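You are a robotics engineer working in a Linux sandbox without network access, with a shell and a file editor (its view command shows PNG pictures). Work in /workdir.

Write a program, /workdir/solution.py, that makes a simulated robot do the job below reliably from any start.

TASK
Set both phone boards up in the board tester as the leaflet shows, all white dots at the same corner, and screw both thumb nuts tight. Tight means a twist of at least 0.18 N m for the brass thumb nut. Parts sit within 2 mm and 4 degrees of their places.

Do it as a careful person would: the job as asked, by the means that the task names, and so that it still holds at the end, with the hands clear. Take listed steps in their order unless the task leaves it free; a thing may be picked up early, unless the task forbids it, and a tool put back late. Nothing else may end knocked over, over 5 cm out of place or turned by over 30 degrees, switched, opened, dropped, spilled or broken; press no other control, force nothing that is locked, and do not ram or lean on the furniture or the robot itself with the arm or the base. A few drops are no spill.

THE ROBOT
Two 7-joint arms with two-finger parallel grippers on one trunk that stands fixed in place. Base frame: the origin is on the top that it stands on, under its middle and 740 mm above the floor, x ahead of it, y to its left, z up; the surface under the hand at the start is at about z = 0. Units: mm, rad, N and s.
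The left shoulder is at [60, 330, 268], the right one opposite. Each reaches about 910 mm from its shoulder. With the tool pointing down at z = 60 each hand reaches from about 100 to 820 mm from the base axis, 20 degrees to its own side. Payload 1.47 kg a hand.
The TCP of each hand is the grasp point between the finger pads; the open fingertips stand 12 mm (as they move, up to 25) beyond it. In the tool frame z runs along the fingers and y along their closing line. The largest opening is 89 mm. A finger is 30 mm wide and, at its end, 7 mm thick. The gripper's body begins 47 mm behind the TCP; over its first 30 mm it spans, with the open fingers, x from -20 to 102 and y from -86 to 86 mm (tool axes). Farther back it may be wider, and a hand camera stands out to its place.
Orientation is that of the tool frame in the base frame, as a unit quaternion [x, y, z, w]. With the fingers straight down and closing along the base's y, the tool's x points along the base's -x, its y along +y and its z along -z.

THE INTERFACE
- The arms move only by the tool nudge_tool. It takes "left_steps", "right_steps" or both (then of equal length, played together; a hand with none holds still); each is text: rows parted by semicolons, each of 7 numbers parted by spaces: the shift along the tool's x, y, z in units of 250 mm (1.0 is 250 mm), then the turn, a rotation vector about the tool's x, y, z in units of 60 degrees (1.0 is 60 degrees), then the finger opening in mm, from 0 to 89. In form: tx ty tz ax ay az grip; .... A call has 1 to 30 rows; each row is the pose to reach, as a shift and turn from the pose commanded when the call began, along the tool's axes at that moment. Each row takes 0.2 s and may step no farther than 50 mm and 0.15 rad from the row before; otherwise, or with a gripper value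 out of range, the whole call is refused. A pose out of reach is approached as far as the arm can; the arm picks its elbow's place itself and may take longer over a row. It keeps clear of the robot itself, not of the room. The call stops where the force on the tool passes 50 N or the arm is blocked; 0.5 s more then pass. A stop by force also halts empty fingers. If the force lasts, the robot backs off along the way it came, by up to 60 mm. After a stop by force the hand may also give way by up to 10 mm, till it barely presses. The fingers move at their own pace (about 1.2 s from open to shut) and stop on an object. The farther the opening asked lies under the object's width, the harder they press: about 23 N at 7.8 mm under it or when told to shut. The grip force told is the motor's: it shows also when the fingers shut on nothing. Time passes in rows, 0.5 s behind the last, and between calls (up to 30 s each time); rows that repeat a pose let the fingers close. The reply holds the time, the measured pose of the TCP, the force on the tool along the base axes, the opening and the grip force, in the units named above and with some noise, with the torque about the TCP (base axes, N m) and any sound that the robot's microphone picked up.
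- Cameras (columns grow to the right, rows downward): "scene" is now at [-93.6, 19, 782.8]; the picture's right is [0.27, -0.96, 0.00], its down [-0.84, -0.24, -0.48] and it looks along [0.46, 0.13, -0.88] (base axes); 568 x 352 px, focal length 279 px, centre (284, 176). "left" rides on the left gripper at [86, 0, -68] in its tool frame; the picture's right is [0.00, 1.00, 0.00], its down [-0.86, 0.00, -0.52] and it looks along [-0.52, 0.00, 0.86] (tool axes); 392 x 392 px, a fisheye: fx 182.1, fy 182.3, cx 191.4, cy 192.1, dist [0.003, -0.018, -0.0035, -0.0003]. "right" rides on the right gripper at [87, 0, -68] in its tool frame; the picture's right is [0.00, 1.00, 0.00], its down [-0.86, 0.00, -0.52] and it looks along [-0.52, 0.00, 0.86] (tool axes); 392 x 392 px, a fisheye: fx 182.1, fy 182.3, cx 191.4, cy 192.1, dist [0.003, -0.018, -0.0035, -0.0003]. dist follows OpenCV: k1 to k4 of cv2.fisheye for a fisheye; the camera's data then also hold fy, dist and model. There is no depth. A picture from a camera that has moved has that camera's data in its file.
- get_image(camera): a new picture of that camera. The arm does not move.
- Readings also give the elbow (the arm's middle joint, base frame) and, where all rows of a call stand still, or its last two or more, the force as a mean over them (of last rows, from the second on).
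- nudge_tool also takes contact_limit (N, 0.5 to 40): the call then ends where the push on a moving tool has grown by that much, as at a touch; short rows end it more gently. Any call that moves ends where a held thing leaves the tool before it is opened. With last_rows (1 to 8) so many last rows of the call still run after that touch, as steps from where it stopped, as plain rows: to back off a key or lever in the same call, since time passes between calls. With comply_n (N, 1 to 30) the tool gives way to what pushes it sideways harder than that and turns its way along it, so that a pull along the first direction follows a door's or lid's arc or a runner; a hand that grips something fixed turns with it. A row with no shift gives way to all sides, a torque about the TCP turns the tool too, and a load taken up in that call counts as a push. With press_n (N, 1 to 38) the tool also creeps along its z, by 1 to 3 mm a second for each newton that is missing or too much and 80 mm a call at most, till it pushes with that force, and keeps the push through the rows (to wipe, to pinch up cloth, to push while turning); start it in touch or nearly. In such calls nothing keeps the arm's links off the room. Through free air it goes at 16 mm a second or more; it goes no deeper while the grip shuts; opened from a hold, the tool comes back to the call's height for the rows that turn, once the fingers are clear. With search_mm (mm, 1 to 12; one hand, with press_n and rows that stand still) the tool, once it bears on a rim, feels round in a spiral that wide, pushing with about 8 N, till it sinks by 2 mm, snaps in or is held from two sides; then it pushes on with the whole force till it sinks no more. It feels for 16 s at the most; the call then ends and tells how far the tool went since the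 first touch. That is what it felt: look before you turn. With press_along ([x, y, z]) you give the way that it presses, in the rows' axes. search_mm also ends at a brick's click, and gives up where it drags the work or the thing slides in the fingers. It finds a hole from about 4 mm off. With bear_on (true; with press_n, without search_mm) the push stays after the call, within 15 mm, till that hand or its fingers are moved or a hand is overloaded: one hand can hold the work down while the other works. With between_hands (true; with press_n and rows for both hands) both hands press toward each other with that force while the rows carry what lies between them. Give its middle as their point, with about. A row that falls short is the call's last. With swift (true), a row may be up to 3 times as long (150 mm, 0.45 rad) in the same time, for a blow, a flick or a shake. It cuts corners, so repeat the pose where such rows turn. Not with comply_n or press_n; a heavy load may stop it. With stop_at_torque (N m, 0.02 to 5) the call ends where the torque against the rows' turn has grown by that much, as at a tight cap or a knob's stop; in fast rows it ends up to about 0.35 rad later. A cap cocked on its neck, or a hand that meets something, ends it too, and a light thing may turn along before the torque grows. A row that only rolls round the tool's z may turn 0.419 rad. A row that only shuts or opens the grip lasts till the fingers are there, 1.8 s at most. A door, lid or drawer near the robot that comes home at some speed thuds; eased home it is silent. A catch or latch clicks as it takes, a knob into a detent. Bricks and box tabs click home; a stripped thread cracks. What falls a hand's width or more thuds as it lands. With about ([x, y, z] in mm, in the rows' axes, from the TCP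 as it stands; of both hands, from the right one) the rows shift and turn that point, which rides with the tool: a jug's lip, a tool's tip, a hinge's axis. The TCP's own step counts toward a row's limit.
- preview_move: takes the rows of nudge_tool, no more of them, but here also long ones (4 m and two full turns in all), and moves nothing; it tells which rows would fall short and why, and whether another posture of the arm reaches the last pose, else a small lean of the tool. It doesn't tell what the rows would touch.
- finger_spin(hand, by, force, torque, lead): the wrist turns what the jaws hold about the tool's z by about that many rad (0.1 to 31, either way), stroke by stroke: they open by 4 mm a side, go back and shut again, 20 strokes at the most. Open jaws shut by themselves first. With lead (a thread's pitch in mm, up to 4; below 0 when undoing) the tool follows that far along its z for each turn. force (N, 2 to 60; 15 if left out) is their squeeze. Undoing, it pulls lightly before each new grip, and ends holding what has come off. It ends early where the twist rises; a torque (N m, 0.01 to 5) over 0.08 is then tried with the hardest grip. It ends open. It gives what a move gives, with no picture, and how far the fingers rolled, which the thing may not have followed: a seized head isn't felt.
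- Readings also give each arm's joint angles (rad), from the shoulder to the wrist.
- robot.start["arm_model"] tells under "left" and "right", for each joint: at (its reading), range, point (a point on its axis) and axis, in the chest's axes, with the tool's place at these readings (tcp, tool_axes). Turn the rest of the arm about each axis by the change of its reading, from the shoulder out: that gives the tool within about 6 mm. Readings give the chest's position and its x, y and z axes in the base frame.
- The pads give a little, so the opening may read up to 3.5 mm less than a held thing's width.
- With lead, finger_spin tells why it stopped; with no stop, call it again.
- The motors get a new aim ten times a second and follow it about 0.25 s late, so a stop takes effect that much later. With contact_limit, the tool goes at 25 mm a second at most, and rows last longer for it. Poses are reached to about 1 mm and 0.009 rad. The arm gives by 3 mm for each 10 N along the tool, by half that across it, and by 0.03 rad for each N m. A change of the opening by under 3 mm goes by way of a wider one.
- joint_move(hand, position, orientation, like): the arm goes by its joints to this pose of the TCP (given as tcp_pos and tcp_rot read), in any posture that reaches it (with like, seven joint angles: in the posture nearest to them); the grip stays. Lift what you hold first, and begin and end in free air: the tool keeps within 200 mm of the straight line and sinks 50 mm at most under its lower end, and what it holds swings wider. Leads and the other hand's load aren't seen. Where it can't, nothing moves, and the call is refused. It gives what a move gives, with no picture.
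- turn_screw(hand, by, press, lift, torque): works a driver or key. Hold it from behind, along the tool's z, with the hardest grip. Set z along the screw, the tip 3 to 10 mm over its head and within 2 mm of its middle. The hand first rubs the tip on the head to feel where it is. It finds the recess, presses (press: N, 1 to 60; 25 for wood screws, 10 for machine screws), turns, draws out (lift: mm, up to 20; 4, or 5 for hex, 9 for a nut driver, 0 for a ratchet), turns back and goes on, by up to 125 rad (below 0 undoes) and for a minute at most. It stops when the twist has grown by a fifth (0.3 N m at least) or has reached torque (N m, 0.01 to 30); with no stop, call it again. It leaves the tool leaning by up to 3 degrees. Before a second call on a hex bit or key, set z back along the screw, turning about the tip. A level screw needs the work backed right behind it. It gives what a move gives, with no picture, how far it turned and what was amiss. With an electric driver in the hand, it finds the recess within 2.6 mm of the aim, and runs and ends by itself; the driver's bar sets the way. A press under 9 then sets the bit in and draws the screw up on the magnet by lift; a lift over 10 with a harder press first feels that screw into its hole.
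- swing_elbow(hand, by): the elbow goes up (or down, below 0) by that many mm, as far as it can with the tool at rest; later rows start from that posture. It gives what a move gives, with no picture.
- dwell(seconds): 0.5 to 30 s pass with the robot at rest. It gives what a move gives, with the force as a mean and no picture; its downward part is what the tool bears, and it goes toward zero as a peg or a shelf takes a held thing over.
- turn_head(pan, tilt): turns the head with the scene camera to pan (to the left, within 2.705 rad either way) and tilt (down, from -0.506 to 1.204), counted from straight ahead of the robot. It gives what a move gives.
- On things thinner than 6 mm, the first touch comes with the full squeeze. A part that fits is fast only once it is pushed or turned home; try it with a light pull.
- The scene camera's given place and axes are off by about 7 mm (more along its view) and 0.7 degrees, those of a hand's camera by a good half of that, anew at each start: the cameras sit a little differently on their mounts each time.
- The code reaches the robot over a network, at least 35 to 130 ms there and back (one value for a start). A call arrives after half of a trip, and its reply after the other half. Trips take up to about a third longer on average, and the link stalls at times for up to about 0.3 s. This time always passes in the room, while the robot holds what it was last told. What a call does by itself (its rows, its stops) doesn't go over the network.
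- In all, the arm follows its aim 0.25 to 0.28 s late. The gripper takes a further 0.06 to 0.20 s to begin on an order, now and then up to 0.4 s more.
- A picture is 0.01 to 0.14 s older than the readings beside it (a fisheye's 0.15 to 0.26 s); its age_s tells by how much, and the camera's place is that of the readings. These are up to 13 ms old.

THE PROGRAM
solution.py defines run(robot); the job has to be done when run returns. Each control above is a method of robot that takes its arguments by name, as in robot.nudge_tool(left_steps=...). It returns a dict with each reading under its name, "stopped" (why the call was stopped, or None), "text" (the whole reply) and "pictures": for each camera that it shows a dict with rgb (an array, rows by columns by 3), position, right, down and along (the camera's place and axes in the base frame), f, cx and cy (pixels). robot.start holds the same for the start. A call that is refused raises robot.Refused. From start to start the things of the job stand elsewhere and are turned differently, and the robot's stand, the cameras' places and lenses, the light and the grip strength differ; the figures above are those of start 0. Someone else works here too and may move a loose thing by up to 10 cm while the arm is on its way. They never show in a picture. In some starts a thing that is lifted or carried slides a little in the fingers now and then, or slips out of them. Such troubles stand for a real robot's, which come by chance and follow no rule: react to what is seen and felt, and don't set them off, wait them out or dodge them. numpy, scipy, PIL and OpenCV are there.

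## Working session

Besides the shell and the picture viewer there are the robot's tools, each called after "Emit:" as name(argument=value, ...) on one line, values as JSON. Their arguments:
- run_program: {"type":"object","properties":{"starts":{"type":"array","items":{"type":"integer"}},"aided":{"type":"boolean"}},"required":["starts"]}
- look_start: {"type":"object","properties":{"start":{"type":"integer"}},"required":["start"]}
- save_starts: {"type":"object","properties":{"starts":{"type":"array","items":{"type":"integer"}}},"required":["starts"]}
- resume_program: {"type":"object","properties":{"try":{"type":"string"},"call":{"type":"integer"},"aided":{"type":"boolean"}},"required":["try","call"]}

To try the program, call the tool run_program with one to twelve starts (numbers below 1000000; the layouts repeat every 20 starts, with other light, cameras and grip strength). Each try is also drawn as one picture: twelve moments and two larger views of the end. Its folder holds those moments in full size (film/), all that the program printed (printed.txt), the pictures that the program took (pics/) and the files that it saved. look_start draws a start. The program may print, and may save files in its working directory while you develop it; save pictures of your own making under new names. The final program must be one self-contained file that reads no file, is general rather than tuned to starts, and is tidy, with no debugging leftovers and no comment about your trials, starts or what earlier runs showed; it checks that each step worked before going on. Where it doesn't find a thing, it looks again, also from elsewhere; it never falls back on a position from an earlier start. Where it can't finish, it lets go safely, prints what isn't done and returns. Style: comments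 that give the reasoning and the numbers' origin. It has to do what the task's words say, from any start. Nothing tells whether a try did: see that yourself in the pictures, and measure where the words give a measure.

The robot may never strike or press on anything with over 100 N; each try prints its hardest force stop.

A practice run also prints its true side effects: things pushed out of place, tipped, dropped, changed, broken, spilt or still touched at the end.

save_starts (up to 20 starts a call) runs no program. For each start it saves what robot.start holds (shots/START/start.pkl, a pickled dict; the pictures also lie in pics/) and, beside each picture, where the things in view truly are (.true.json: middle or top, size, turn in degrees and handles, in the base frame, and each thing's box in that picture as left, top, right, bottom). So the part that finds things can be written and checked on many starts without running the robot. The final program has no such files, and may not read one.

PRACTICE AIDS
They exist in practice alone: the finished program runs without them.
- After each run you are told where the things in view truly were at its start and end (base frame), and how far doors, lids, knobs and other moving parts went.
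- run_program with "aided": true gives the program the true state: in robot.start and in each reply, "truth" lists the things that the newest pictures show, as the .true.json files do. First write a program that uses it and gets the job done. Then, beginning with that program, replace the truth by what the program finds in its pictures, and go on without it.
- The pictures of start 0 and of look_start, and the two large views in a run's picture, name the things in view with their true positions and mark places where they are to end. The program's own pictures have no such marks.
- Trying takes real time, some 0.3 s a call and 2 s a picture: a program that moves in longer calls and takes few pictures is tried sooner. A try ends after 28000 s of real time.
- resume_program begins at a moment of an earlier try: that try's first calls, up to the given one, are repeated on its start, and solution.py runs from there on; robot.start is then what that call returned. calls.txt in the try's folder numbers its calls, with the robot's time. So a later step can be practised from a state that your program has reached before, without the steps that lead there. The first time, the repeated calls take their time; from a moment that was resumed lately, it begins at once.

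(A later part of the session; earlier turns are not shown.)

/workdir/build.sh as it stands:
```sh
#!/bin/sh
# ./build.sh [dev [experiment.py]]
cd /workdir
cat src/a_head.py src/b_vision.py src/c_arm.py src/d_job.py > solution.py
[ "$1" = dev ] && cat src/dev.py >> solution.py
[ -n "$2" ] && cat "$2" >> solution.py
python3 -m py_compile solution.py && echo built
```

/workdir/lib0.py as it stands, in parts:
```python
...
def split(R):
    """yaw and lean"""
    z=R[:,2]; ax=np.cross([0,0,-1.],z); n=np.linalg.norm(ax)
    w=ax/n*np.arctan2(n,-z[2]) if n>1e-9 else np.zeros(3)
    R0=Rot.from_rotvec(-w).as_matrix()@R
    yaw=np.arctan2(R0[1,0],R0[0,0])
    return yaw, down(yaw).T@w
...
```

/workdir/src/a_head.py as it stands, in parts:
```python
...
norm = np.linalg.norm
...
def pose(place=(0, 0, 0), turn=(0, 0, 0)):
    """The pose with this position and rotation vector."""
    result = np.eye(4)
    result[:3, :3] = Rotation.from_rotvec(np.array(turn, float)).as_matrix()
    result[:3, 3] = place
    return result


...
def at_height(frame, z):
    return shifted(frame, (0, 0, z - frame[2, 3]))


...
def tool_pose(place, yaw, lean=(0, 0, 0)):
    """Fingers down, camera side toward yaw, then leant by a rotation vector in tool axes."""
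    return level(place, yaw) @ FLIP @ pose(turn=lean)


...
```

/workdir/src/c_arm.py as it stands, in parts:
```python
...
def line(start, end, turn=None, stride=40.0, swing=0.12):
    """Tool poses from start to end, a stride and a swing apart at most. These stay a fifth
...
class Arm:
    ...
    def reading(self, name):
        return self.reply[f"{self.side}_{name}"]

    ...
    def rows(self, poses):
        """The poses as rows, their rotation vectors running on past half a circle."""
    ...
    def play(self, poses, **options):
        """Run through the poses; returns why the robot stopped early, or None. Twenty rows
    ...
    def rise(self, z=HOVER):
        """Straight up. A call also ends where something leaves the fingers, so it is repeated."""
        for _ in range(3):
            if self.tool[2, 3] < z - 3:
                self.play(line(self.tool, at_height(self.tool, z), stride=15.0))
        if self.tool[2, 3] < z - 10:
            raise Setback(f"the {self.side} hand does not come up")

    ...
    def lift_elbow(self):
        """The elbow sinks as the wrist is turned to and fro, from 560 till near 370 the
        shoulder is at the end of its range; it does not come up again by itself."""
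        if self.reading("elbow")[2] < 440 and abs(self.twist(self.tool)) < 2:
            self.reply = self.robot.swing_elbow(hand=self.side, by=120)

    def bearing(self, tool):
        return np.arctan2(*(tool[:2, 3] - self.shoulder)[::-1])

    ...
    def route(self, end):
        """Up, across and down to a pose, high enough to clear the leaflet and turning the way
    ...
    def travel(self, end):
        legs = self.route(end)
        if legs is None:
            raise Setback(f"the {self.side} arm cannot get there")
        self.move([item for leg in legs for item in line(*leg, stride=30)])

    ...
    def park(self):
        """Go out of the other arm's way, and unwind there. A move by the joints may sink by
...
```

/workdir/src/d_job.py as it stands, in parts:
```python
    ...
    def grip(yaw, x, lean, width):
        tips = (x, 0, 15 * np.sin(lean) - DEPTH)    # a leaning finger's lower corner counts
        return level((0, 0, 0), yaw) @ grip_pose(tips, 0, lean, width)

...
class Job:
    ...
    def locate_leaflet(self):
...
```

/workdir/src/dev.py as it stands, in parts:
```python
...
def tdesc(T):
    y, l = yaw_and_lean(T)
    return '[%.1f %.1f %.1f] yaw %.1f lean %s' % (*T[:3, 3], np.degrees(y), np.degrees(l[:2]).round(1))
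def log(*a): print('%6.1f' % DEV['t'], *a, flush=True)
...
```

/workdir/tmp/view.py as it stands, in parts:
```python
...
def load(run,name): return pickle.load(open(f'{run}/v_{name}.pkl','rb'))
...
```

```bash
cd /workdir; sed -n 1,50p runs/022_start23/printed.txt | cut -c1-230
```

```text
   0.0 >> calibrate
   0.0    spot tester base ['0.82 [262. 100.]', '0.31 [613. 559.]', '0.22 [520. 124.]', '0.18 [ 538. -173.]']
   0.0    spot tester base ['0.48 [268. 103.]', '0.23 [613. 361.]', '0.20 [499. -65.]', '0.17 [610. 499.]']
  15.0 #9 look 1 left [257.8 75.8 199.9] yaw 54.3 lean [-0.1  9.8] j7 98 elbow z 534 
  15.0    spot tester base ['0.91 [266. 112.]']
  15.0    measure tester base [266.75 111.60 1.05] yaw -159.67 tilt 0.0 q 0.98 n 122 TRUE [267.0, 104.0] yaw -160.0 tilt 0 z [0.0, 58.0] 
  15.0    fit_edges tester base [266.61 111.50 0.00] yaw -159.67 tilt 0.0 q 0.99 n 123 TRUE [267.0, 104.0] yaw -160.0 tilt 0 z [0.0, 58.0] 
  18.0 #14 look 2 left [267.3 82.8 100.4] yaw 56.3 lean [-0.3  9.8] j7 105 elbow z 554 
  23.0 #19 look 3 left [248.6 161.8 100.0] yaw -46.4 lean [-0. 10.] j7 -8 elbow z 517 
  28.1 #24 look 4 left [287.5 119.7 99.5] yaw -149.8 lean [-0.2 10. ] j7 -110 elbow z 561 
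  28.1    fit_edges tester base [265.32 113.25 0.00] yaw -171.06 tilt 0.0 q 0.69 n 341 TRUE [267.0, 104.0] yaw -160.0 tilt 0 z [0.0, 58.0] corr [10.16  5.25  2.75] [ 0.53 -5.09 10.25]
  28.1 SETBACK the views of the tester do not agree
Trying again: the views of the tester do not agree
  28.1 >> recover
  29.1   grip 100.6 gap 88.6 force 0.0 F [-0.3, 0.2, 0.3] z 99.8
  29.9   grip 89.0 gap 88.6 force 0.1 F [-1.1, -0.1, 0.8] z 99.8
  29.9 >> calibrate
  38.6 #32 look 5 left [266.4 82.4 199.4] yaw 56.3 lean [ 0. 10.] j7 102 elbow z 541 
  38.6    spot tester base ['0.91 [266.61 111.5 ]']
  38.6    measure tester base [266.59 111.37 0.84] yaw -159.65 tilt 0.0 q 0.97 n 120 TRUE [267.0, 104.0] yaw -160.0 tilt 0 z [0.0, 58.0] 
  38.6    fit_edges tester base [266.53 111.28 0.00] yaw -159.64 tilt 0.0 q 0.98 n 121 TRUE [267.0, 104.0] yaw -160.0 tilt 0 z [0.0, 58.0] 
  41.6 #37 look 6 left [267.4 84.3 99.2] yaw 56.9 lean [ 0.2 10. ] j7 109 elbow z 562 
  46.8 #42 look 7 left [247.9 161.0 99.7] yaw -46.6 lean [-0.2 10.2] j7 -4 elbow z 517 
  51.9 #47 look 8 left [288.8 119.3 100.1] yaw -149.9 lean [-0.1  9.8] j7 -107 elbow z 556 
  51.9    fit_edges tester base [265.88 109.85 0.00] yaw -166.78 tilt 0.0 q 0.67 n 331 TRUE [267.0, 104.0] yaw -160.0 tilt 0 z [0.0, 58.0] corr [6.12 3.57 2.59] [ 0.03 -2.54  6.63]
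  51.9 SETBACK the views of the tester do not agree
Trying again: the views of the tester do not agree
  51.9 >> recover
  53.0   grip 100.6 gap 88.6 force 0.0 F [0.1, -0.4, -0.3] z 100.3
  53.8   grip 89.0 gap 88.6 force 0.0 F [-0.2, 0.9, -0.4] z 100.3
  53.8 >> calibrate
  62.6 #55 look 9 left [266.8 82.3 198.7] yaw 56.3 lean [-0.   9.9] j7 105 elbow z 550 
  62.6    spot tester base ['0.90 [266.53 111.28]']
  62.6    measure tester base [266.72 111.56 0.67] yaw -159.65 tilt 0.0 q 1.00 n 124 TRUE [267.0, 104.0] yaw -160.0 tilt 0 z [0.0, 58.0] 
  62.6    fit_edges tester base [266.65 111.50 0.00] yaw -159.64 tilt 0.0 q 1.00 n 124 TRUE [267.0, 104.0] yaw -160.0 tilt 0 z [0.0, 58.0] 
  65.7 #60 look 10 left [267.6 82.6 101.2] yaw 56.3 lean [-0.   9.8] j7 111 elbow z 560 
  70.6 #65 look 11 left [248.2 162.3 99.3] yaw -46.3 lean [ 0.1 10.1] j7 -1 elbow z 518 
  75.8 #70 look 12 left [288.4 119.4 99.7] yaw -149.6 lean [-0.1 10.1] j7 -105 elbow z 554 
  75.8    fit_edges tester base [267.66 105.13 0.00] yaw -159.79 tilt 0.0 q 0.96 n 476 TRUE [267.0, 104.0] yaw -160.0 tilt 0 z [0.0, 58.0] corr [3.82 4.58 2.94] [0.09 0.08 0.12]
  75.8    spot locating plate ['0.78 [343. 304.]', '0.13 [520. -59.]', '0.12 [595. 349.]', '0.11 [283. -62.]']
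  75.8    spot locating plate ['0.12 [328. -80.]']
  80.2 #78 look 13 left [354.9 339.5 99.9] yaw -108.1 lean [-0.2 -0.1] j7 -85 elbow z 536 
  80.2    spot locating plate ['0.84 [347. 306.]', '0.12 [231. 224.]']
  80.2    measure locating plate [347.07 304.43 16.16] yaw -105.53 tilt 0.0 q 0.98 n 118 TRUE [347.0, 304.0] yaw -106.0 tilt 0 z [17.0, 26.0] 
  80.2    fit_edges locating plate [347.00 304.26 17.00] yaw -105.56 tilt 0.0 q 0.97 n 116 TRUE [347.0, 304.0] yaw -106.0 tilt 0 z [17.0, 26.0] 
  80.2 >> second_look  locating plate  
  80.2    fit_edges locating plate [347.00 304.26 17.00] yaw -105.56 tilt 0.0 q 0.97 n 116 TRUE [347.0, 304.0] yaw -106.0 tilt 0 z [17.0, 26.0] 
  80.2 >> take locating plate   9.0
  82.0   grip 62.0 gap 61.9 force 0.1 F [0.0, 0.0, 0.4] z 100.2
  87.9 #87   approach in 4 calls miss [-0.1   0.64  0.06] rot [-0.14  0.18  0.03]
```

```bash
cd /workdir; for s in 23 30 31; do echo "== $s"; grep -A16 "did not close on the thumb" runs/022_start$s/printed.txt | tail -14 | cut -c1-210; done
```

```text
== 23
 335.7   grip 89.0 gap 88.2 force 0.2 F [0.5, -0.2, -0.6] z 99.7
 335.7 >> fetch_nut
 338.1 #333 look 35 left [410.3 -137.6 99.8] yaw -163.0 lean [-0.  0.] j7 -118 elbow z 495 
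 338.1    spot thumb nut ['0.69 [346.04 -97.11]', '0.59 [ 470.04 -177.11]', '0.16 [372.04 -47.11]', '0.15 [ 384.04 -137.11]']
 340.5 #338 look 36 left [414.3 -80.3 99.5] yaw -159.3 lean [ 0.2 -0.1] j7 -118 elbow z 514 
 340.5    spot thumb nut ['0.67 [ 472.04 -171.11]', '0.65 [346.04 -93.11]', '0.16 [374.04 -39.11]', '0.15 [ 384.04 -129.11]']
 343.1 #343 look 37 left [347.0 -92.7 89.1] yaw -159.3 lean [0.1 0.2] j7 -111 elbow z 530 
 343.1    fit_nut [348.63 -87.81 9.76] yaw 2.13 tilt 18.1 axis [-0.1  -0.29  0.95] misfit 0.0189 TRUE [347.0, -92.0] yaw -169.0 tilt 0 z [9.0, 24.0]
 343.1    fit_edges thumb nut(u) [347.19 -91.37 15.45] yaw -0.00 tilt 0.0 q 0.52 n 60 TRUE [347.0, -92.0] yaw -169.0 tilt 0 z [9.0, 24.0] 
 343.1    fit_edges thumb nut [347.26 -91.33 8.88] yaw 0.00 tilt 0.0 q 0.98 n 85 TRUE [347.0, -92.0] yaw -169.0 tilt 0 z [9.0, 24.0] 
 343.1    fit_edges thumb nut [347.23 -91.34 9.00] yaw 0.00 tilt 0.0 q 0.98 n 85 TRUE [347.0, -92.0] yaw -169.0 tilt 0 z [9.0, 24.0] 
 345.5 >> take thumb nut   6.5
 347.0   grip 36.0 gap 36.0 force 0.1 F [-0.2, -0.6, 0.4] z 90.8
 351.8 #351   approach in 4 calls miss [0.47 0.14 0.58] rot [-0.04  0.11 -0.01]
== 30
 602.4   grip 89.0 gap 89.1 force 0.1 F [-0.4, -0.2, 0.2] z 100.6
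 602.4 >> fetch_nut
 603.9 #487 ELBOW [218.7, 178.8, 469.6] [439.0, -161.2, 100.4] [0.691, 0.654, 0.288, 1.522, -0.204, 0.993, -1.766] None
 607.8 #492 look 46 left [443.3 -93.1 100.1] yaw -103.8 lean [0.  0.1] j7 -53 elbow z 504 
 607.8    spot thumb nut ['0.16 [ 374.84 -154.31]', '0.15 [462.84 -86.31]', '0.14 [ 454.84 -176.31]', '0.11 [360.84 -78.31]']
 607.8    spot thumb nut ['0.16 [ 370.84 -152.31]', '0.14 [468.84 -72.31]', '0.12 [ 458.84 -178.31]', '0.11 [352.84 -62.31]']
 607.8    spot thumb nut ['0.14 [ 456.84 -100.31]', '0.13 [ 450.84 -174.31]', '0.13 [ 382.84 -160.31]', '0.10 [ 456.84 -120.31]']
 607.8 SETBACK the thumb nut is not where it was seen
 607.8    spot thumb nut ['0.69 [ 436. -168.]']
 607.8    spot thumb nut ['0.67 [ 432. -166.]']
 610.3 #497 look 47 left [443.2 -97.7 100.3] yaw -104.3 lean [-0.3 -0.3] j7 -53 elbow z 501 
 610.3    spot thumb nut ['0.15 [ 370. -152.]', '0.14 [470. -74.]', '0.13 [ 460. -178.]', '0.12 [354. -64.]']
 610.3    spot thumb nut ['0.18 [ 376. -156.]', '0.15 [464. -88.]', '0.14 [ 454. -176.]', '0.12 [368. -42.]']
 610.3    spot thumb nut ['0.16 [ 384. -160.]', '0.15 [ 458. -102.]', '0.14 [ 450. -174.]', '0.11 [ 456. -122.]']
== 31
 529.7   grip 89.0 gap 88.7 force 0.1 F [-0.5, 0.9, 1.0] z 97.7
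 529.7 >> fetch_nut
 532.5 #387 look 37 left [172.1 -141.5 101.4] yaw 0.2 lean [-0.4 -0.2] j7 87 elbow z 540 
 532.5    spot thumb nut ['0.80 [ 275.74 -231.57]', '0.14 [283.74 -13.57]']
 535.7 #392 look 38 left [201.6 -233.7 99.7] yaw -0.2 lean [0. 0.] j7 89 elbow z 488 
 535.7    spot thumb nut ['0.76 [ 275.74 -233.57]']
 538.7 #397 look 39 left [277.2 -233.7 90.0] yaw -0.2 lean [0. 0.] j7 83 elbow z 470 
 538.7    fit_nut [276.05 -233.46 16.67] yaw -0.13 tilt 170.4 axis [-0.16 -0.03 -0.99] misfit 0.0153 TRUE [275.0, -233.0] yaw 126.0 tilt 0 z [0.0, 15.0]
 538.7    fit_edges thumb nut(u) [275.55 -233.41 6.75] yaw -0.00 tilt 0.0 q 0.49 n 58 TRUE [275.0, -233.0] yaw 126.0 tilt 0 z [0.0, 15.0] 
 538.7    fit_edges thumb nut [275.47 -233.60 -0.05] yaw 0.00 tilt 0.0 q 0.94 n 82 TRUE [275.0, -233.0] yaw 126.0 tilt 0 z [0.0, 15.0] 
 538.7    fit_edges thumb nut [275.48 -233.60 -0.00] yaw -0.00 tilt 0.0 q 0.94 n 82 TRUE [275.0, -233.0] yaw 126.0 tilt 0 z [0.0, 15.0] 
 541.2 >> take thumb nut   6.5
 542.8   grip 36.0 gap 35.5 force 0.0 F [1.0, 0.2, 0.3] z 89.9
 548.4 #405   approach in 4 calls miss [ 0.02 -1.   -0.32] rot [-0.11 -0.11  0.  ]
```

```bash
cd /workdir; grep -A75 "did not close on the thumb" runs/022_start30/printed.txt | tail -62 | cut -c1-200; cat tmp/sv.py; cat tmp/lib.py
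```

```text
 610.3    spot thumb nut ['0.15 [ 370. -152.]', '0.14 [470. -74.]', '0.13 [ 460. -178.]', '0.12 [354. -64.]']
 610.3    spot thumb nut ['0.18 [ 376. -156.]', '0.15 [464. -88.]', '0.14 [ 454. -176.]', '0.12 [368. -42.]']
 610.3    spot thumb nut ['0.16 [ 384. -160.]', '0.15 [ 458. -102.]', '0.14 [ 450. -174.]', '0.11 [ 456. -122.]']
 610.3 SETBACK the thumb nut is not where it was seen
 610.3 >> survey -0.8
 614.3 #502 look 48 left [263.3 -91.6 258.3] yaw -119.3 lean [ 0.  20.1] j7 -76 elbow z 564 
 617.9 #507 look 49 left [438.4 -35.5 259.1] yaw -98.9 lean [-0.  20.3] j7 -72 elbow z 561 
 622.5 #512 look 50 left [410.3 317.4 260.4] yaw -58.9 lean [-0.  20.3] j7 -68 elbow z 541 
 626.2 #517 look 51 left [230.7 170.6 258.9] yaw -101.1 lean [-0.5 19.9] j7 -79 elbow z 466 
 626.2    spot thumb nut ['0.69 [ 372. -152.]', '0.13 [ 452. -176.]', '0.12 [348. -60.]', '0.11 [328. 112.]']
 626.2    spot thumb nut ['0.50 [ 372. -154.]', '0.12 [470. -70.]', '0.11 [ 460. -174.]', '0.11 [354. -60.]']
 626.2    spot thumb nut ['0.10 [420.  84.]']
 626.2    spot thumb nut ['0.67 [ 372. -152.]', '0.11 [310. 270.]', '0.10 [ 452. -164.]']
 631.0 #522 look 52 left [382.2 -84.3 101.4] yaw -108.8 lean [0.1 0.1] j7 -51 elbow z 526 
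 631.0    spot thumb nut ['0.75 [ 372. -152.]', '0.13 [ 456. -178.]', '0.13 [352. -62.]', '0.12 [466. -74.]']
 633.8 #527 look 53 left [371.6 -151.9 90.1] yaw -108.7 lean [0.  0.1] j7 -45 elbow z 495 
 633.8    fit_nut [371.94 -153.09 9.32] yaw -0.45 tilt 3.3 axis [-0.    0.06  1.  ] misfit 0.0182 TRUE [372.0, -151.0] yaw -93.0 tilt 0 z [9.0, 24.0]
 633.8    fit_edges thumb nut(u) [371.55 -152.56 15.47] yaw -0.00 tilt 0.0 q 0.47 n 53 TRUE [372.0, -151.0] yaw -93.0 tilt 0 z [9.0, 24.0] 
 633.8    fit_edges thumb nut [371.97 -152.30 9.06] yaw 0.00 tilt 0.0 q 0.91 n 78 TRUE [372.0, -151.0] yaw -93.0 tilt 0 z [9.0, 24.0] 
 633.8    fit_edges thumb nut [371.96 -152.28 9.00] yaw -0.00 tilt 0.0 q 0.92 n 79 TRUE [372.0, -151.0] yaw -93.0 tilt 0 z [9.0, 24.0] 
 636.1 >> take thumb nut   6.5
 637.7   grip 36.0 gap 35.9 force 0.1 F [-0.6, -0.6, -1.1] z 90.9
 642.5 #535   approach in 4 calls miss [-0.26  0.98 -0.42] rot [ 0.16 -0.01  0.02]
 645.4 #536   feel from [-0.26  0.98 15.23] free miss [ 0.54 -1.52  0.23] rot [ 0.16 -0.01  0.02] z 37.4 F [0.1, -0.2, 0.1] gap 35.9
 647.1   settle in 2 calls miss [ 0.14 -0.22 -0.52]
 648.8   grip 18.0 gap 25.4 force 17.4 F [0.7, -0.2, -0.4] z 37.1
 649.6 #541 look 54 left [371.0 -153.2 37.0] yaw -100.0 lean [-0. -0.] j7 -35 elbow z 478 
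 649.6    best_fit thumb nut [372.22 -151.73 9.18] yaw -100.04 tilt 0.1 q 0.89
 649.6    note held says [371.04 -153.08 8.92] yaw -100.04 tilt 0.1 bias [-1.53 -0.93 -0.27] TRUE [372.0, -151.0] yaw -93.0 tilt 0 z [9.0, 24.0]
 652.4 #542 TEXT ['stopped in row 5 (left hand): the held thing left the tool; the commanded pose is now the measured one']
 652.4 SETBACK the thumb nut slipped out of the fingers
Trying again: the thumb nut slipped out of the fingers
 652.4 >> recover
 653.4   grip 29.7 gap 29.6 force 0.1 F [0.2, -1.3, -0.4] z 100.2
 655.0   grip 89.0 gap 88.9 force 0.1 F [-0.1, 1.5, -0.3] z 100.1
 655.0 >> fetch_nut
 657.7 #549 look 55 left [370.9 -79.7 100.1] yaw -91.5 lean [-0.4  0.1] j7 -34 elbow z 532 
 657.7    spot thumb nut ['0.33 [ 333.7 -170.3]', '0.14 [467.7 -72.3]', '0.14 [ 457.7 -176.3]', '0.13 [353.7 -62.3]']
 660.2 #554 look 56 left [333.1 -97.6 99.3] yaw -95.6 lean [-0.  -0.1] j7 -33 elbow z 531 
 660.2    spot thumb nut ['0.77 [ 333.7 -170.3]', '0.14 [ 455.7 -178.3]', '0.14 [351.7 -62.3]', '0.12 [461.7 -74.3]']
 663.0 #559 look 57 left [331.0 -171.6 90.2] yaw -95.7 lean [0.1 0.3] j7 -27 elbow z 498 
 663.0    fit_nut [333.14 -170.57 24.44] yaw -0.03 tilt 177.1 axis [ 0.03  0.04 -1.  ] misfit 0.0285 TRUE [333.0, -169.0] yaw -59.0 tilt 180 z [9.0, 24.0]
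 663.0    fit_edges thumb nut(u) [333.05 -170.56 10.48] yaw 0.00 tilt 0.0 q 0.79 n 93 TRUE [333.0, -169.0] yaw -59.0 tilt 180 z [9.0, 24.0] 
 671.6 >> take thumb nut   3.5
 673.2   grip 35.9 gap 35.5 force 0.2 F [0.3, 0.4, 0.8] z 90.0
 678.2 #568   approach in 4 calls miss [-0.54 -0.12  0.89] rot [-0.12 -0.29 -0.1 ]
 681.2 #569   feel from [-0.54 -0.12 16.52] TOUCH miss [-1.14 -0.12  3.02] rot [-0.39  0.33 -0.12] z 37.4 F [-0.9, -1.3, 0.2] gap 35.5
 682.8   settle in 2 calls miss [ 0.26 -0.62  0.16]
 684.6   grip 17.9 gap 25.1 force 15.1 F [-1.1, -0.1, 2.4] z 38.2
 685.4 #574 look 58 left [332.3 -165.1 38.3] yaw 106.7 lean [  0.2 -20.2] j7 141 elbow z 505 
 685.4    best_fit thumb nut [332.71 -170.75 24.99] yaw 0.03 tilt 179.7 q 0.64
 685.4    note held says [334.06 -171.08 25.60] yaw 0.03 tilt 179.9 bias [ 0.88 -1.2   0.34] TRUE [333.0, -170.0] yaw -58.0 tilt 180 z [9.0, 24.0]
 687.3 >> put_back
 687.3    preview: left hand would fall short: row 5, 6 (row 5: the arm would meet the other arm; short by 14.0 mm and 0.384 rad; no clear posture reaches the last pose from here; it does with the too
 687.3    preview: left hand would fall short: row 5, 6 (row 5: the arm would meet the other arm; short by 17.0 mm and 0.401 rad; no clear posture reaches the last pose from here; it does with the too
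 687.3    preview: left hand would fall short: row 5, 6 (row 5: the arm would meet the other arm; short by 17.0 mm and 0.489 rad; no clear posture reaches the last pose from here; it does with the too
 687.3    preview: left hand would fall short: row 5, 6 (row 5: the arm would meet the other arm; short by 18.0 mm and 0.506 rad; no clear posture reaches the last pose from here; it does with the too
 687.3    preview: left hand would fall short: row 5, 6 (row 5: the arm would meet the other arm; short by 16.0 mm and 0.524 rad; another posture of the arm reaches the last pose)
 687.3    preview: left hand would fall short: row 5, 6 (row 5: the arm would meet the other arm; short by 18.0 mm and 0.593 rad; another posture of the arm reaches the last pose)
 698.3 #587   approach in 2 calls miss [ 0.32  0.14 -0.03] rot [ 0.13 -0.27 -0.18]
 701.1 #588   feel from [ 0.32  0.14 15.97] TOUCH miss [ 0.22 -0.66  3.97] rot [-0.04  0.28 -0.21] z 25.1 F [0.2, -0.1, 0.5] gap 25.1
 702.4   grip 35.9 gap 35.7 force 0.1 F [-0.1, 0.0, 0.0] z 25.0
from lib import *
# sv.py run half n1 n2 ...
run=sys.argv[1]; half=int(sys.argv[2]); ns=[int(a) for a in sys.argv[3:]]
size=640 if len(ns)<=6 else 480
cv2.imwrite('/workdir/tmp/a.png',mont([crop(loadv(run,n),None,half,size) for n in ns],min(len(ns),3 if len(ns)<=6 else 4)))
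import pickle, json, sys, time, glob
exec(open('/workdir/src/a_head.py').read()+open('/workdir/src/b_vision.py').read())
np.set_printoptions(precision=2,suppress=True,linewidth=170)
L=json.load(open('/workdir/tmp/layouts.json'))
MOUNT=np.eye(4); MOUNT[:3,:3]=np.array([[0,1,0],[-0.8567,0,-0.5157],[-0.5157,0,0.8567]]).T; MOUNT[:3,3]=[86,0,-68]
def mont(ims, cols):
    ims=list(ims); rows=[]
    while len(ims)%cols: ims.append(np.zeros_like(ims[0]))
    for i in range(0,len(ims),cols): rows.append(np.hstack(ims[i:i+cols]))
    return np.vstack(rows)
def desc(T): return '[%.2f %.2f %.2f] yaw %.2f tilt %.1f'%(*T[:3,3],np.degrees(yaw_of(T)),np.degrees(tilt_of(T)))
def loadv(run,n):
    d=pickle.load(open(glob.glob(f'/workdir/runs/{run}*/v_{n:03d}.pkl')[0],'rb'))
    v=View(d['pic'],d['mount'],d['correction'],d['gap']); v.truth=d.get('truth'); return v
def crop(v,c=None,half=100,size=640):
    c=np.array([191,170.]) if c is None else v.project(np.array(c,float))
    s=size/2/half; M=np.array([[s,0,size/2-c[0]*s],[0,s,size/2-c[1]*s]])
    return cv2.warpAffine(v.lens['rgb'][...,::-1].copy(),M,(size,size),flags=cv2.INTER_CUBIC)
```

```bash
cd /workdir; grep -n "slid down" runs/022_start36/printed.txt | head -3; awk 'NR>=1' runs/022_start36/printed.txt | grep -n -m1 -B32 -A30 "SETBACK the thumb nut has slid" | cut -c1-250
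```

```text
771: 772.9 SETBACK the thumb nut has slid down in the fingers
772:Trying again: the thumb nut has slid down in the fingers
805: 821.4 SETBACK the thumb nut has slid down in the fingers
739- 737.2    best_fit thumb nut [283.36 165.95 49.02] yaw 151.31 tilt 0.0 q 0.93
740- 737.2 << nut height 3.02 TRUE [283.0, 166.0] yaw 17.0 tilt 0 z [49.0, 64.0]
741- 737.2 >> fetch_nut
742- 737.2    spot thumb nut ['0.73 [462. -78.]', '0.16 [188. 210.]', '0.14 [276. 158.]', '0.13 [284.  54.]']
743- 737.2    spot thumb nut ['0.72 [466. -78.]', '0.19 [180. 214.]', '0.14 [290.  56.]', '0.12 [406.  66.]']
744- 737.2    spot thumb nut ['0.17 [194. 218.]', '0.15 [188. 190.]', '0.10 [404. 454.]', '0.10 [406.  80.]']
745- 737.2    spot thumb nut ['0.74 [462. -76.]', '0.17 [190. 200.]', '0.15 [204. 222.]', '0.13 [206. 188.]']
746- 741.4 #990 look 68 left [396.7 -95.8 101.0] yaw 23.6 lean [-0.3 -0.1] j7 79 elbow z 518 
747- 741.4    spot thumb nut ['0.81 [470. -78.]', '0.15 [334.  48.]', '0.13 [416.  50.]', '0.13 [420. -42.]']
748- 745.8 #995 look 69 left [471.5 -79.0 90.1] yaw -62.3 lean [-0.1 -0. ] j7 -8 elbow z 490 
749- 745.8    fit_nut [470.83 -80.69 0.98] yaw 1.35 tilt 14.2 axis [-0.06  0.24  0.97] misfit 0.0154 TRUE [469.0, -78.0] yaw 34.0 tilt 0 z [0.0, 15.0]
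750- 745.8    fit_edges thumb nut(u) [469.98 -77.71 6.23] yaw -0.00 tilt 0.0 q 0.52 n 61 TRUE [469.0, -78.0] yaw 34.0 tilt 0 z [0.0, 15.0] 
751- 745.8    fit_edges thumb nut [469.90 -77.87 -0.12] yaw -0.00 tilt 0.0 q 0.94 n 82 TRUE [469.0, -78.0] yaw 34.0 tilt 0 z [0.0, 15.0] 
752- 745.8    fit_edges thumb nut [469.92 -77.89 -0.00] yaw -0.00 tilt 0.0 q 0.94 n 82 TRUE [469.0, -78.0] yaw 34.0 tilt 0 z [0.0, 15.0] 
753- 747.7 >> take thumb nut   6.5
754- 749.2   grip 36.0 gap 35.6 force 0.1 F [-0.1, -0.3, -0.5] z 90.1
755- 754.2 #1003   approach in 4 calls miss [-0.12 -0.01 -0.82] rot [-0.    0.    0.16]
756- 756.8 #1004   feel from [-0.12 -0.01 14.83] free miss [ 0.38  0.19 -0.17] rot [-0.    0.    0.16] z 28.0 F [0.6, -0.4, 0.4] gap 35.6
757- 758.4   settle in 2 calls miss [-0.12 -0.21  0.58]
758- 760.2   grip 18.0 gap 25.9 force 24.3 F [-0.4, 0.9, 2.6] z 29.3
759- 761.0 #1009 look 70 left [471.8 -77.8 29.6] yaw -59.7 lean [-0.1  0. ] j7 -4 elbow z 468 
760- 761.0    best_fit thumb nut [471.15 -77.55 0.35] yaw -59.90 tilt 0.2 q 1.00
761- 761.0    note held says [471.68 -77.69 0.27] yaw -59.90 tilt 0.1 bias [-0.38  0.39 -0.07] TRUE [471.0, -78.0] yaw 35.0 tilt 0 z [0.0, 15.0]
762- 762.6 << fetch_nut True
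763- 762.6 >> put_nut 48.0
764- 767.1 #1016 look 71 left [172.7 164.4 99.6] yaw 28.1 lean [-0.   0.4] j7 67 elbow z 478 
765- 767.1    best_fit thumb nut [172.55 163.89 70.32] yaw 27.98 tilt 0.5 q 1.00
766- 767.1 SLIDE thumb nut [-0.00 -0.00 -0.02] yaw -0.00 tilt 0.0 q 1.00
767- 767.1    follow held says [172.69 164.42 70.25] yaw 27.98 tilt 0.4 bias [-0.38  0.41 -0.07] TRUE [172.0, 163.0] yaw 123.0 tilt 0 z [70.0, 85.0]
768- 767.1    fit_edges tester base [241.03 189.39 -0.16] yaw 151.38 tilt 0.0 q 0.94 n 116 TRUE [241.0, 189.0] yaw 151.0 tilt 0 z [0.0, 58.0] 
769- 771.8 #1021   approach in 4 calls miss [ 0.16 -1.13  6.84] rot [-0.09  0.08  0.06]
770- 772.9 #1022   feel from [ 0.    0.   20.84] TOUCH miss [ 0.    0.   20.84] rot [0. 0. 0.] z 96.0 F [-0.6, -0.8, -0.3] gap 25.9
771: 772.9 SETBACK the thumb nut has slid down in the fingers
772-Trying again: the thumb nut has slid down in the fingers
773- 772.9 >> recover
774- 773.7 >> put_back
775- 782.1 #1028   approach in 2 calls miss [0.23 0.03 0.08] rot [-0.62  0.08  0.1 ]
776- 784.9 #1029   feel from [ 0.23  0.03 16.08] TOUCH miss [-0.27 -0.17  4.08] rot [ 0.24 -0.02 -0.  ] z 29.4 F [0.9, 0.4, 1.1] gap 25.9
777- 786.0   grip 36.0 gap 35.9 force 0.1 F [0.8, -0.3, -0.4] z 29.3
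778- 789.1   grip 89.0 gap 88.6 force 0.0 F [-0.3, 0.2, 0.3] z 100.3
779- 789.1 >> fetch_nut
780- 791.9 #1037 look 72 left [422.9 -28.6 99.8] yaw -44.8 lean [0.2 0. ] j7 8 elbow z 529 
781- 791.9    spot thumb nut ['0.81 [469.66 -77.98]', '0.16 [341.66  48.02]', '0.14 [341.66 -49.98]', '0.13 [415.66  48.02]']
782- 795.2 #1042 look 73 left [469.4 -79.0 90.4] yaw -73.6 lean [0.1 0. ] j7 -17 elbow z 491 
783- 795.2    fit_nut [469.74 -79.71 -0.23] yaw -0.23 tilt 13.7 axis [0.03 0.23 0.97] misfit 0.0233 TRUE [470.0, -78.0] yaw 35.0 tilt 0 z [0.0, 15.0]
784- 795.2    fit_edges thumb nut(u) [470.02 -77.45 6.20] yaw 0.00 tilt 0.0 q 0.47 n 55 TRUE [470.0, -78.0] yaw 35.0 tilt 0 z [0.0, 15.0] 
785- 795.2    fit_edges thumb nut [469.89 -77.41 -0.51] yaw -0.00 tilt 0.0 q 0.93 n 81 TRUE [470.0, -78.0] yaw 35.0 tilt 0 z [0.0, 15.0] 
786- 795.2    fit_edges thumb nut [469.94 -77.52 -0.00] yaw -0.00 tilt 0.0 q 0.94 n 82 TRUE [470.0, -78.0] yaw 35.0 tilt 0 z [0.0, 15.0] 
787- 797.1 >> take thumb nut   6.5
788- 798.6   grip 36.0 gap 35.8 force 0.0 F [0.7, 0.7, -0.2] z 89.6
789- 803.7 #1050   approach in 4 calls miss [ 0.16  0.72 -0.22] rot [-0.   -0.    0.14]
790- 806.4 #1051   feel from [ 0.16  0.72 15.43] free miss [ 0.36 -0.48  0.13] rot [ 0.   -0.   -0.34] z 28.3 F [0.0, -1.0, 0.2] gap 35.8
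791- 806.4   settle in 0 calls miss [ 0.36 -0.48 -0.52]
792- 808.1   grip 18.0 gap 26.1 force 24.6 F [-0.6, -0.3, 0.4] z 28.6
793- 808.8 #1054 look 74 left [471.3 -78.1 28.7] yaw -80.3 lean [0.1 0.1] j7 -21 elbow z 466 
794- 808.8    best_fit thumb nut [470.74 -77.52 0.08] yaw -79.95 tilt 0.1 q 1.00
795- 808.8    note held says [471.22 -77.51 0.12] yaw -79.95 tilt 0.1 bias [-0.07  0.48  0.04] TRUE [470.0, -78.0] yaw 34.0 tilt 0 z [0.0, 15.0]
796- 810.5 << fetch_nut True
797- 810.5 >> put_nut 48.0
798- 815.5 #1061 look 75 left [172.8 162.9 99.6] yaw 27.9 lean [-0.1 -0.1] j7 63 elbow z 474 
799- 815.5    best_fit thumb nut [172.38 162.09 70.93] yaw 28.26 tilt 0.2 q 1.00
800- 815.5 SLIDE thumb nut [-0.00 0.00 -0.05] yaw -0.00 tilt 0.0 q 1.00
801- 815.5    follow held says [172.23 162.53 70.97] yaw 28.26 tilt 0.2 bias [-0.07  0.46  0.04] TRUE [172.0, 162.0] yaw 143.0 tilt 0 z [71.0, 86.0]
```

```bash
cd /workdir; ls runs/022_start36 | grep -v "^v_" ; tail -5 runs/022_start36/calls.txt | cut -c1-400; grep -n "" runs/022_start36/calls.txt | sed -n '1,3p' | cut -c1-300; cat tmp/layouts.json | python3 -c "
import json,sys
L=json.load(sys.stdin)
print(type(L), len(L))
for k in (L if isinstance(L,dict) else range(len(L))):
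    v=L[k]
    try:
        print(k,[(t['name'][:8],t['centre'][:2],t['yaw']) for t in v if 'base' in t['name'] or 'leaf' in t['name']])
    except Exception as e: print(k,str(v)[:300]); break
"
```

```text
calls.txt
film
film.png
pics
printed.txt
solution.py
1618 1417.4 s nudge_tool
1619 1418.5 s nudge_tool
1620 1420.1 s nudge_tool
1621 1421.8 s nudge_tool
1622 1423.8 s nudge_tool
1:1 1.8 s preview_move
2:2 1.9 s preview_move
3:3 6.0 s nudge_tool
<class 'dict'> 20
0 {'tester base': [256.0, 22.0, 29.0, 85.0], 'locating plate': [370.0, 289.0, 22.0, -103.0], 'signal board': [489.0, -83.0, 19.0, -101.0], 'pin plate': [453.0, 270.0, 22.0, -103.0], 'logic board': [418.0, -69.0, 19.0, -101.0], 'pressure plate': [287.0, 308.0, 21.0, -103.0], 'nut0': [241.0, -213.0, 8.0
```

```bash
cd /workdir; python3 - <<'E'
import json,numpy as np
L=json.load(open('tmp/layouts.json'))
for k in sorted(L,key=int):
    v=L[k]; x,y,_,yaw=v['tester base']; c,s=np.cos(np.radians(yaw)),np.sin(np.radians(yaw))
    P=[np.array([x+p*c,y+p*s]) for p in (-48,48)]
    near=sorted((round(float(np.hypot(t[0]-60,t[1]-330))),n) for n,t in v.items())
    print(k,(x,y,yaw),'post->Lshoulder',[round(float(np.linalg.norm(p-(60,330)))) for p in P],'post->origin',[round(float(np.linalg.norm(p))) for p in P],near[:2],near[-1])
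E
python3 - <<'E'
import pickle,glob
d=pickle.load(open(sorted(glob.glob('/workdir/shots/*/start.pkl'))[0],'rb'))
print(d['arm_model']['left'])
E
grep -h "preview:" runs/02[0-2]*/printed.txt | sed -E 's/.*\(row [0-9]+: //; s/; short by.*//' | sort | uniq -c | sort -rn | head -20
```

```text
0 (256.0, 22.0, 85.0) post->Lshoulder [404, 328] post->origin [253, 269] [(228, 'pressure plate'), (313, 'locating plate')] (677, 'board tester leaflet')
1 (305.0, 63.0, -82.0) post->Lshoulder [324, 403] post->origin [318, 312] [(190, 'pressure plate'), (275, 'locating plate')] (663, 'nut1')
2 (133.0, 95.0, 92.0) post->Lshoulder [293, 200] post->origin [143, 194] [(184, 'pressure plate'), (246, 'tester base')] (622, 'nut0')
3 (267.0, 104.0, -160.0) post->Lshoulder [328, 292] post->origin [335, 239] [(205, 'pressure plate'), (288, 'locating plate')] (671, 'nut1')
4 (400.0, 205.0, -5.0) post->Lshoulder [316, 409] post->origin [410, 491] [(263, 'pressure plate'), (293, 'logic board')] (870, 'insulating tape')
5 (398.0, 79.0, 173.0) post->Lshoulder [463, 380] post->origin [452, 360] [(279, 'pressure plate'), (362, 'locating plate')] (945, 'insulating tape')
6 (330.0, 229.0, -13.0) post->Lshoulder [241, 336] post->origin [371, 435] [(183, 'pressure plate'), (267, 'locating plate')] (696, 'enamel mug')
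7 (416.0, 72.0, -21.0) post->Lshoulder [393, 486] post->origin [382, 464] [(119, 'pressure plate'), (204, 'locating plate')] (945, 'insulating tape')
8 (368.0, 119.0, 21.0) post->Lshoulder [348, 403] post->origin [339, 435] [(211, 'pressure plate'), (291, 'locating plate')] (563, 'nut0')
9 (334.0, 159.0, -15.0) post->Lshoulder [277, 369] post->origin [335, 408] [(197, 'pressure plate'), (280, 'locating plate')] (629, 'nut1')
10 (374.0, 99.0, 151.0) post->Lshoulder [437, 342] post->origin [423, 354] [(245, 'pressure plate'), (330, 'locating plate')] (945, 'insulating tape')
11 (438.0, 242.0, 123.0) post->Lshoulder [424, 355] post->origin [506, 499] [(282, 'pressure plate'), (362, 'logic board')] (696, 'enamel mug')
12 (287.0, 131.0, 37.0) post->Lshoulder [296, 315] post->origin [269, 363] [(211, 'pressure plate'), (293, 'locating plate')] (875, 'insulating tape')
13 (352.0, 2.0, -19.0) post->Lshoulder [398, 482] post->origin [307, 398] [(254, 'pressure plate'), (304, 'locating plate')] (984, 'insulating tape')
14 (301.0, 193.0, -142.0) post->Lshoulder [299, 263] post->origin [405, 310] [(228, 'pressure plate'), (277, 'tester base')] (875, 'insulating tape')
15 (299.0, 172.0, -88.0) post->Lshoulder [262, 317] post->origin [370, 325] [(151, 'pressure plate'), (234, 'locating plate')] (875, 'insulating tape')
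16 (241.0, 188.0, 151.0) post->Lshoulder [278, 183] post->origin [327, 290] [(168, 'pressure plate'), (230, 'tester base')] (578, 'nut1')
17 (336.0, 132.0, -118.0) post->Lshoulder [337, 349] post->origin [399, 326] [(154, 'pressure plate'), (232, 'locating plate')] (875, 'insulating tape')
18 (231.0, 75.0, -106.0) post->Lshoulder [279, 340] post->origin [273, 220] [(267, 'pressure plate'), (307, 'tester base')] (945, 'insulating tape')
19 (231.0, 166.0, 104.0) post->Lshoulder [279, 198] post->origin [270, 305] [(237, 'tester base'), (238, 'pressure plate')] (671, 'enamel mug')
{'at': [1.05243, -0.36285, -0.38153, 2.15042, -0.13648, 1.33204, -2.41571], 'range': [[-3.05433, 3.05433], [-2.02458, 2.05949], [-3.05433, 3.05433], [-0.05236, 3.15905], [-3.05433, 3.05433], [-1.65806, 3.10669], [-3.05433, 3.05433]], 'point': [[60.0, 330.0, 0.0], [60.0, 330.0, 0.0], [8.5, 420.3, 274.0], [48.0, 390.4, 291.3], [317.5, 165.3, 284.9], [317.5, 165.3, 284.9], [374.3, 114.9, 187.9]], 'axis': [[0.0, 0.0, -1.0], [0.8686, 0.4955, 0.0], [0.1758, -0.3083, -0.9349], [0.6336, 0.7623, -0.1322], [-0.7266, 0.645, 0.2365], [0.6639, 0.7478, 0.0001], [0.0, -0.0001, 1.0]], 'slides': [False, False, False, False, False, False, False], 'tcp': [374.3, 114.9, 38.1], 'tool_axes': [[-1.0, 0.0002, 0.0], [0.0002, 1.0, 0.0001], [0.0, 0.0001, -1.0]]}
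    203 joint 2, 4 at its end (1 is at the shoulder)
    182 the arm would meet the robot's body
     13 the arm would meet the other arm
      9 joint 4 at its end (1 is at the shoulder)
      8 joint 2, 7 at its end (1 is at the shoulder)
```

View /workdir/runs/022_start36/film.png

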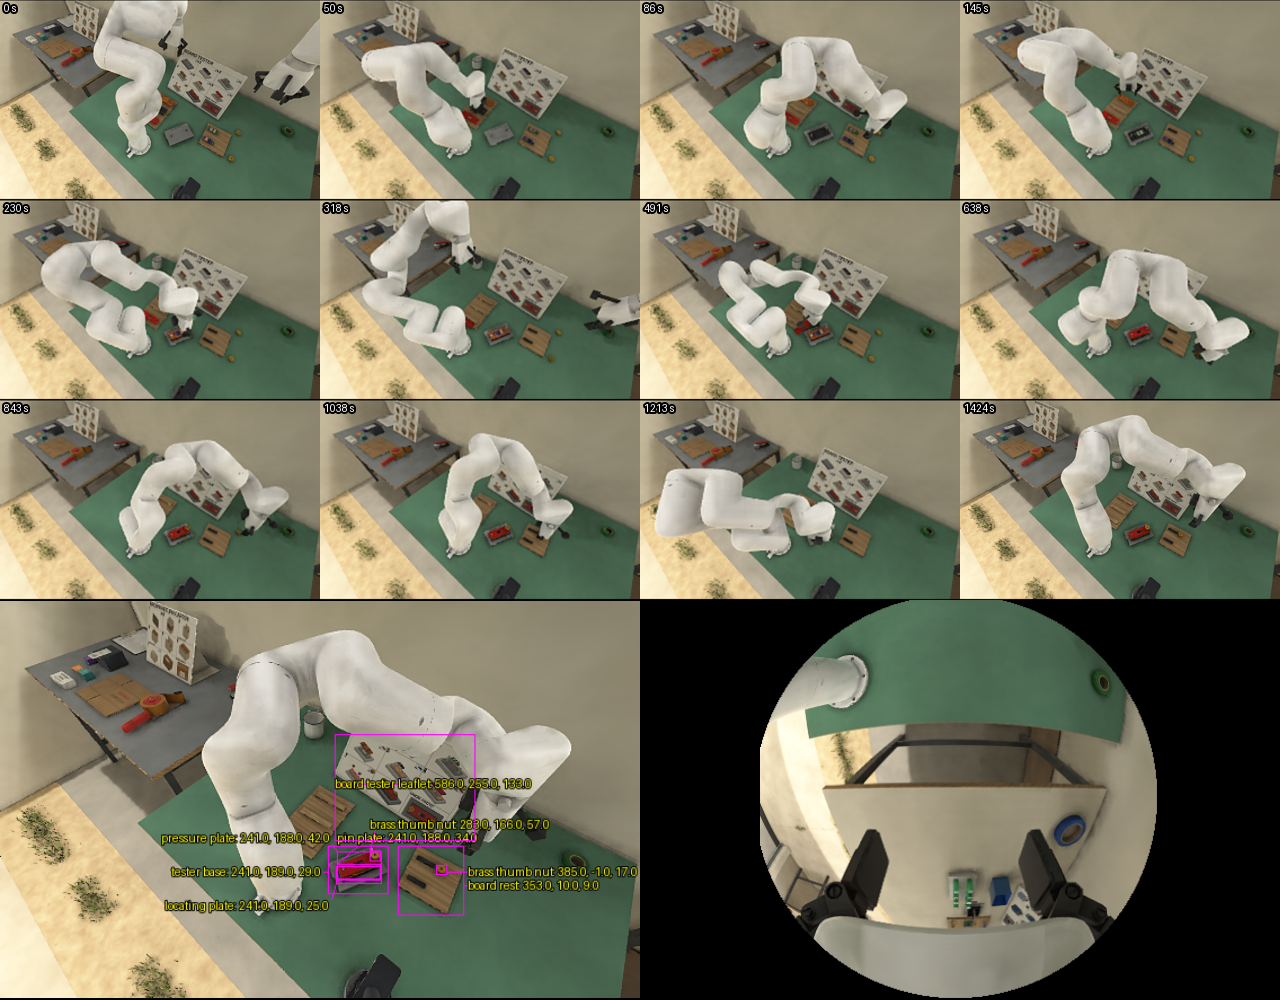

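```bash
cd /workdir; cat > tmp/e40.py <<'E'

def experiment(robot):
    job = Job(robot); job.locate_leaflet()
    arm = job.arm = job.arms[0]; job.arms[1].park()
    arm.grip(26)
    def prev(z):
        t = robot.r.preview_move(**arm.rows(line(arm.tool, at_height(arm.tool, z), stride=5)))['text']
        return t[:200].replace('\n', ' ')
    for via in ((470, -78), (300, 300)):
      for twist in (1.3, 0.6, 0, -0.6, -1.3, 2.0):
        try:
            arm.lift_elbow()
            arm.travel(tool_pose((*via, 100), -1.0))
            p = pose((199, 212, 100))
            T = tool_pose((199, 212, 100), arm.bearing(p) + twist)
            log('via', via, 'twist', twist, 'route to 65:', bool(arm.route(at_height(T, 65))))
            arm.travel(T)
            log('   joints', arm.reading('joint angles'), 'elbow', arm.reading('elbow'), prev(50))
            if via[0] > 400:
                r = arm.play(line(arm.tool, at_height(T, 60), stride=5), contact_limit=4)
                log('   descent', r, tdesc(arm.tool), arm.reading('joint angles'), [l for l in arm.reply['text'].split('\n') if not l.startswith(('chest', 'head', 'right_', 'left_'))])
                arm.rise()
                for by in (120, 120):
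                    arm.reply = robot.swing_elbow(hand='left', by=by)
                    log('   after swing', prev(50))
        except Setback as e:
            pass
E
./build.sh dev tmp/e40.py
```

```text
built
```

Emit:
run_program(starts=[0], aided=true)

```text
start 0: the program ran to its end; ended at 135 s after 118 calls; force stops 0; side effects: none; picture: runs/023_start0/film.png
truly, at the start (base frame, mm): tester base middle [256.0, 22.0, 29.0], turned 85.0 degrees; locating plate middle [370.0, 289.0, 22.0], turned -103.0 degrees; signal board middle [489.0, -83.0, 19.0], turned -101.0 degrees; pin plate middle [453.0, 270.0, 22.0], turned -103.0 degrees; logic board middle [418.0, -69.0, 19.0], turned -101.0 degrees; pressure plate middle [287.0, 308.0, 21.0], turned -103.0 degrees; brass thumb nut middle [241.0, -213.0, 8.0], turned -54.0 degrees; brass thumb nut middle [493.0, -173.0, 17.0], turned -91.0 degrees; board rest middle [448.0, -103.0, 9.0], turned -101.0 degrees; plate rest middle [370.0, 289.0, 9.0], turned -103.0 degrees; board tester leaflet middle [659.0, 14.0, 133.0], turned -88.0 degrees
truly, at the end (base frame, mm): tester base middle [256.0, 22.0, 29.0], turned 85.0 degrees; locating plate middle [370.0, 289.0, 22.0], turned -103.0 degrees; signal board middle [489.0, -83.0, 19.0], turned -101.0 degrees; pin plate middle [453.0, 270.0, 22.0], turned -103.0 degrees; logic board middle [418.0, -69.0, 19.0], turned -101.0 degrees; pressure plate middle [287.0, 308.0, 21.0], turned -103.0 degrees; brass thumb nut middle [241.0, -213.0, 8.0], turned -54.0 degrees; brass thumb nut middle [493.0, -173.0, 17.0], turned -91.0 degrees; plate rest middle [370.0, 289.0, 9.0], turned -103.0 degrees; board rest middle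 [448.0, -103.0, 9.0], turned -101.0 degrees
                                                                                                  .                                                                                                                                                                                                                                                                                                                                                                                                               .                                                                                                                                                                                                                                                                                                                                                                                                               .                                                                                                                                                                                                                                                                                                                                                                                                               .                                                                                                                                                                                                                                                                                                                                                                                                               .                                                                                                                                                                                                                                                                                                                                                                                                               .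                                                                                                                                                                                                                                                                                                                                                                                                               .
```

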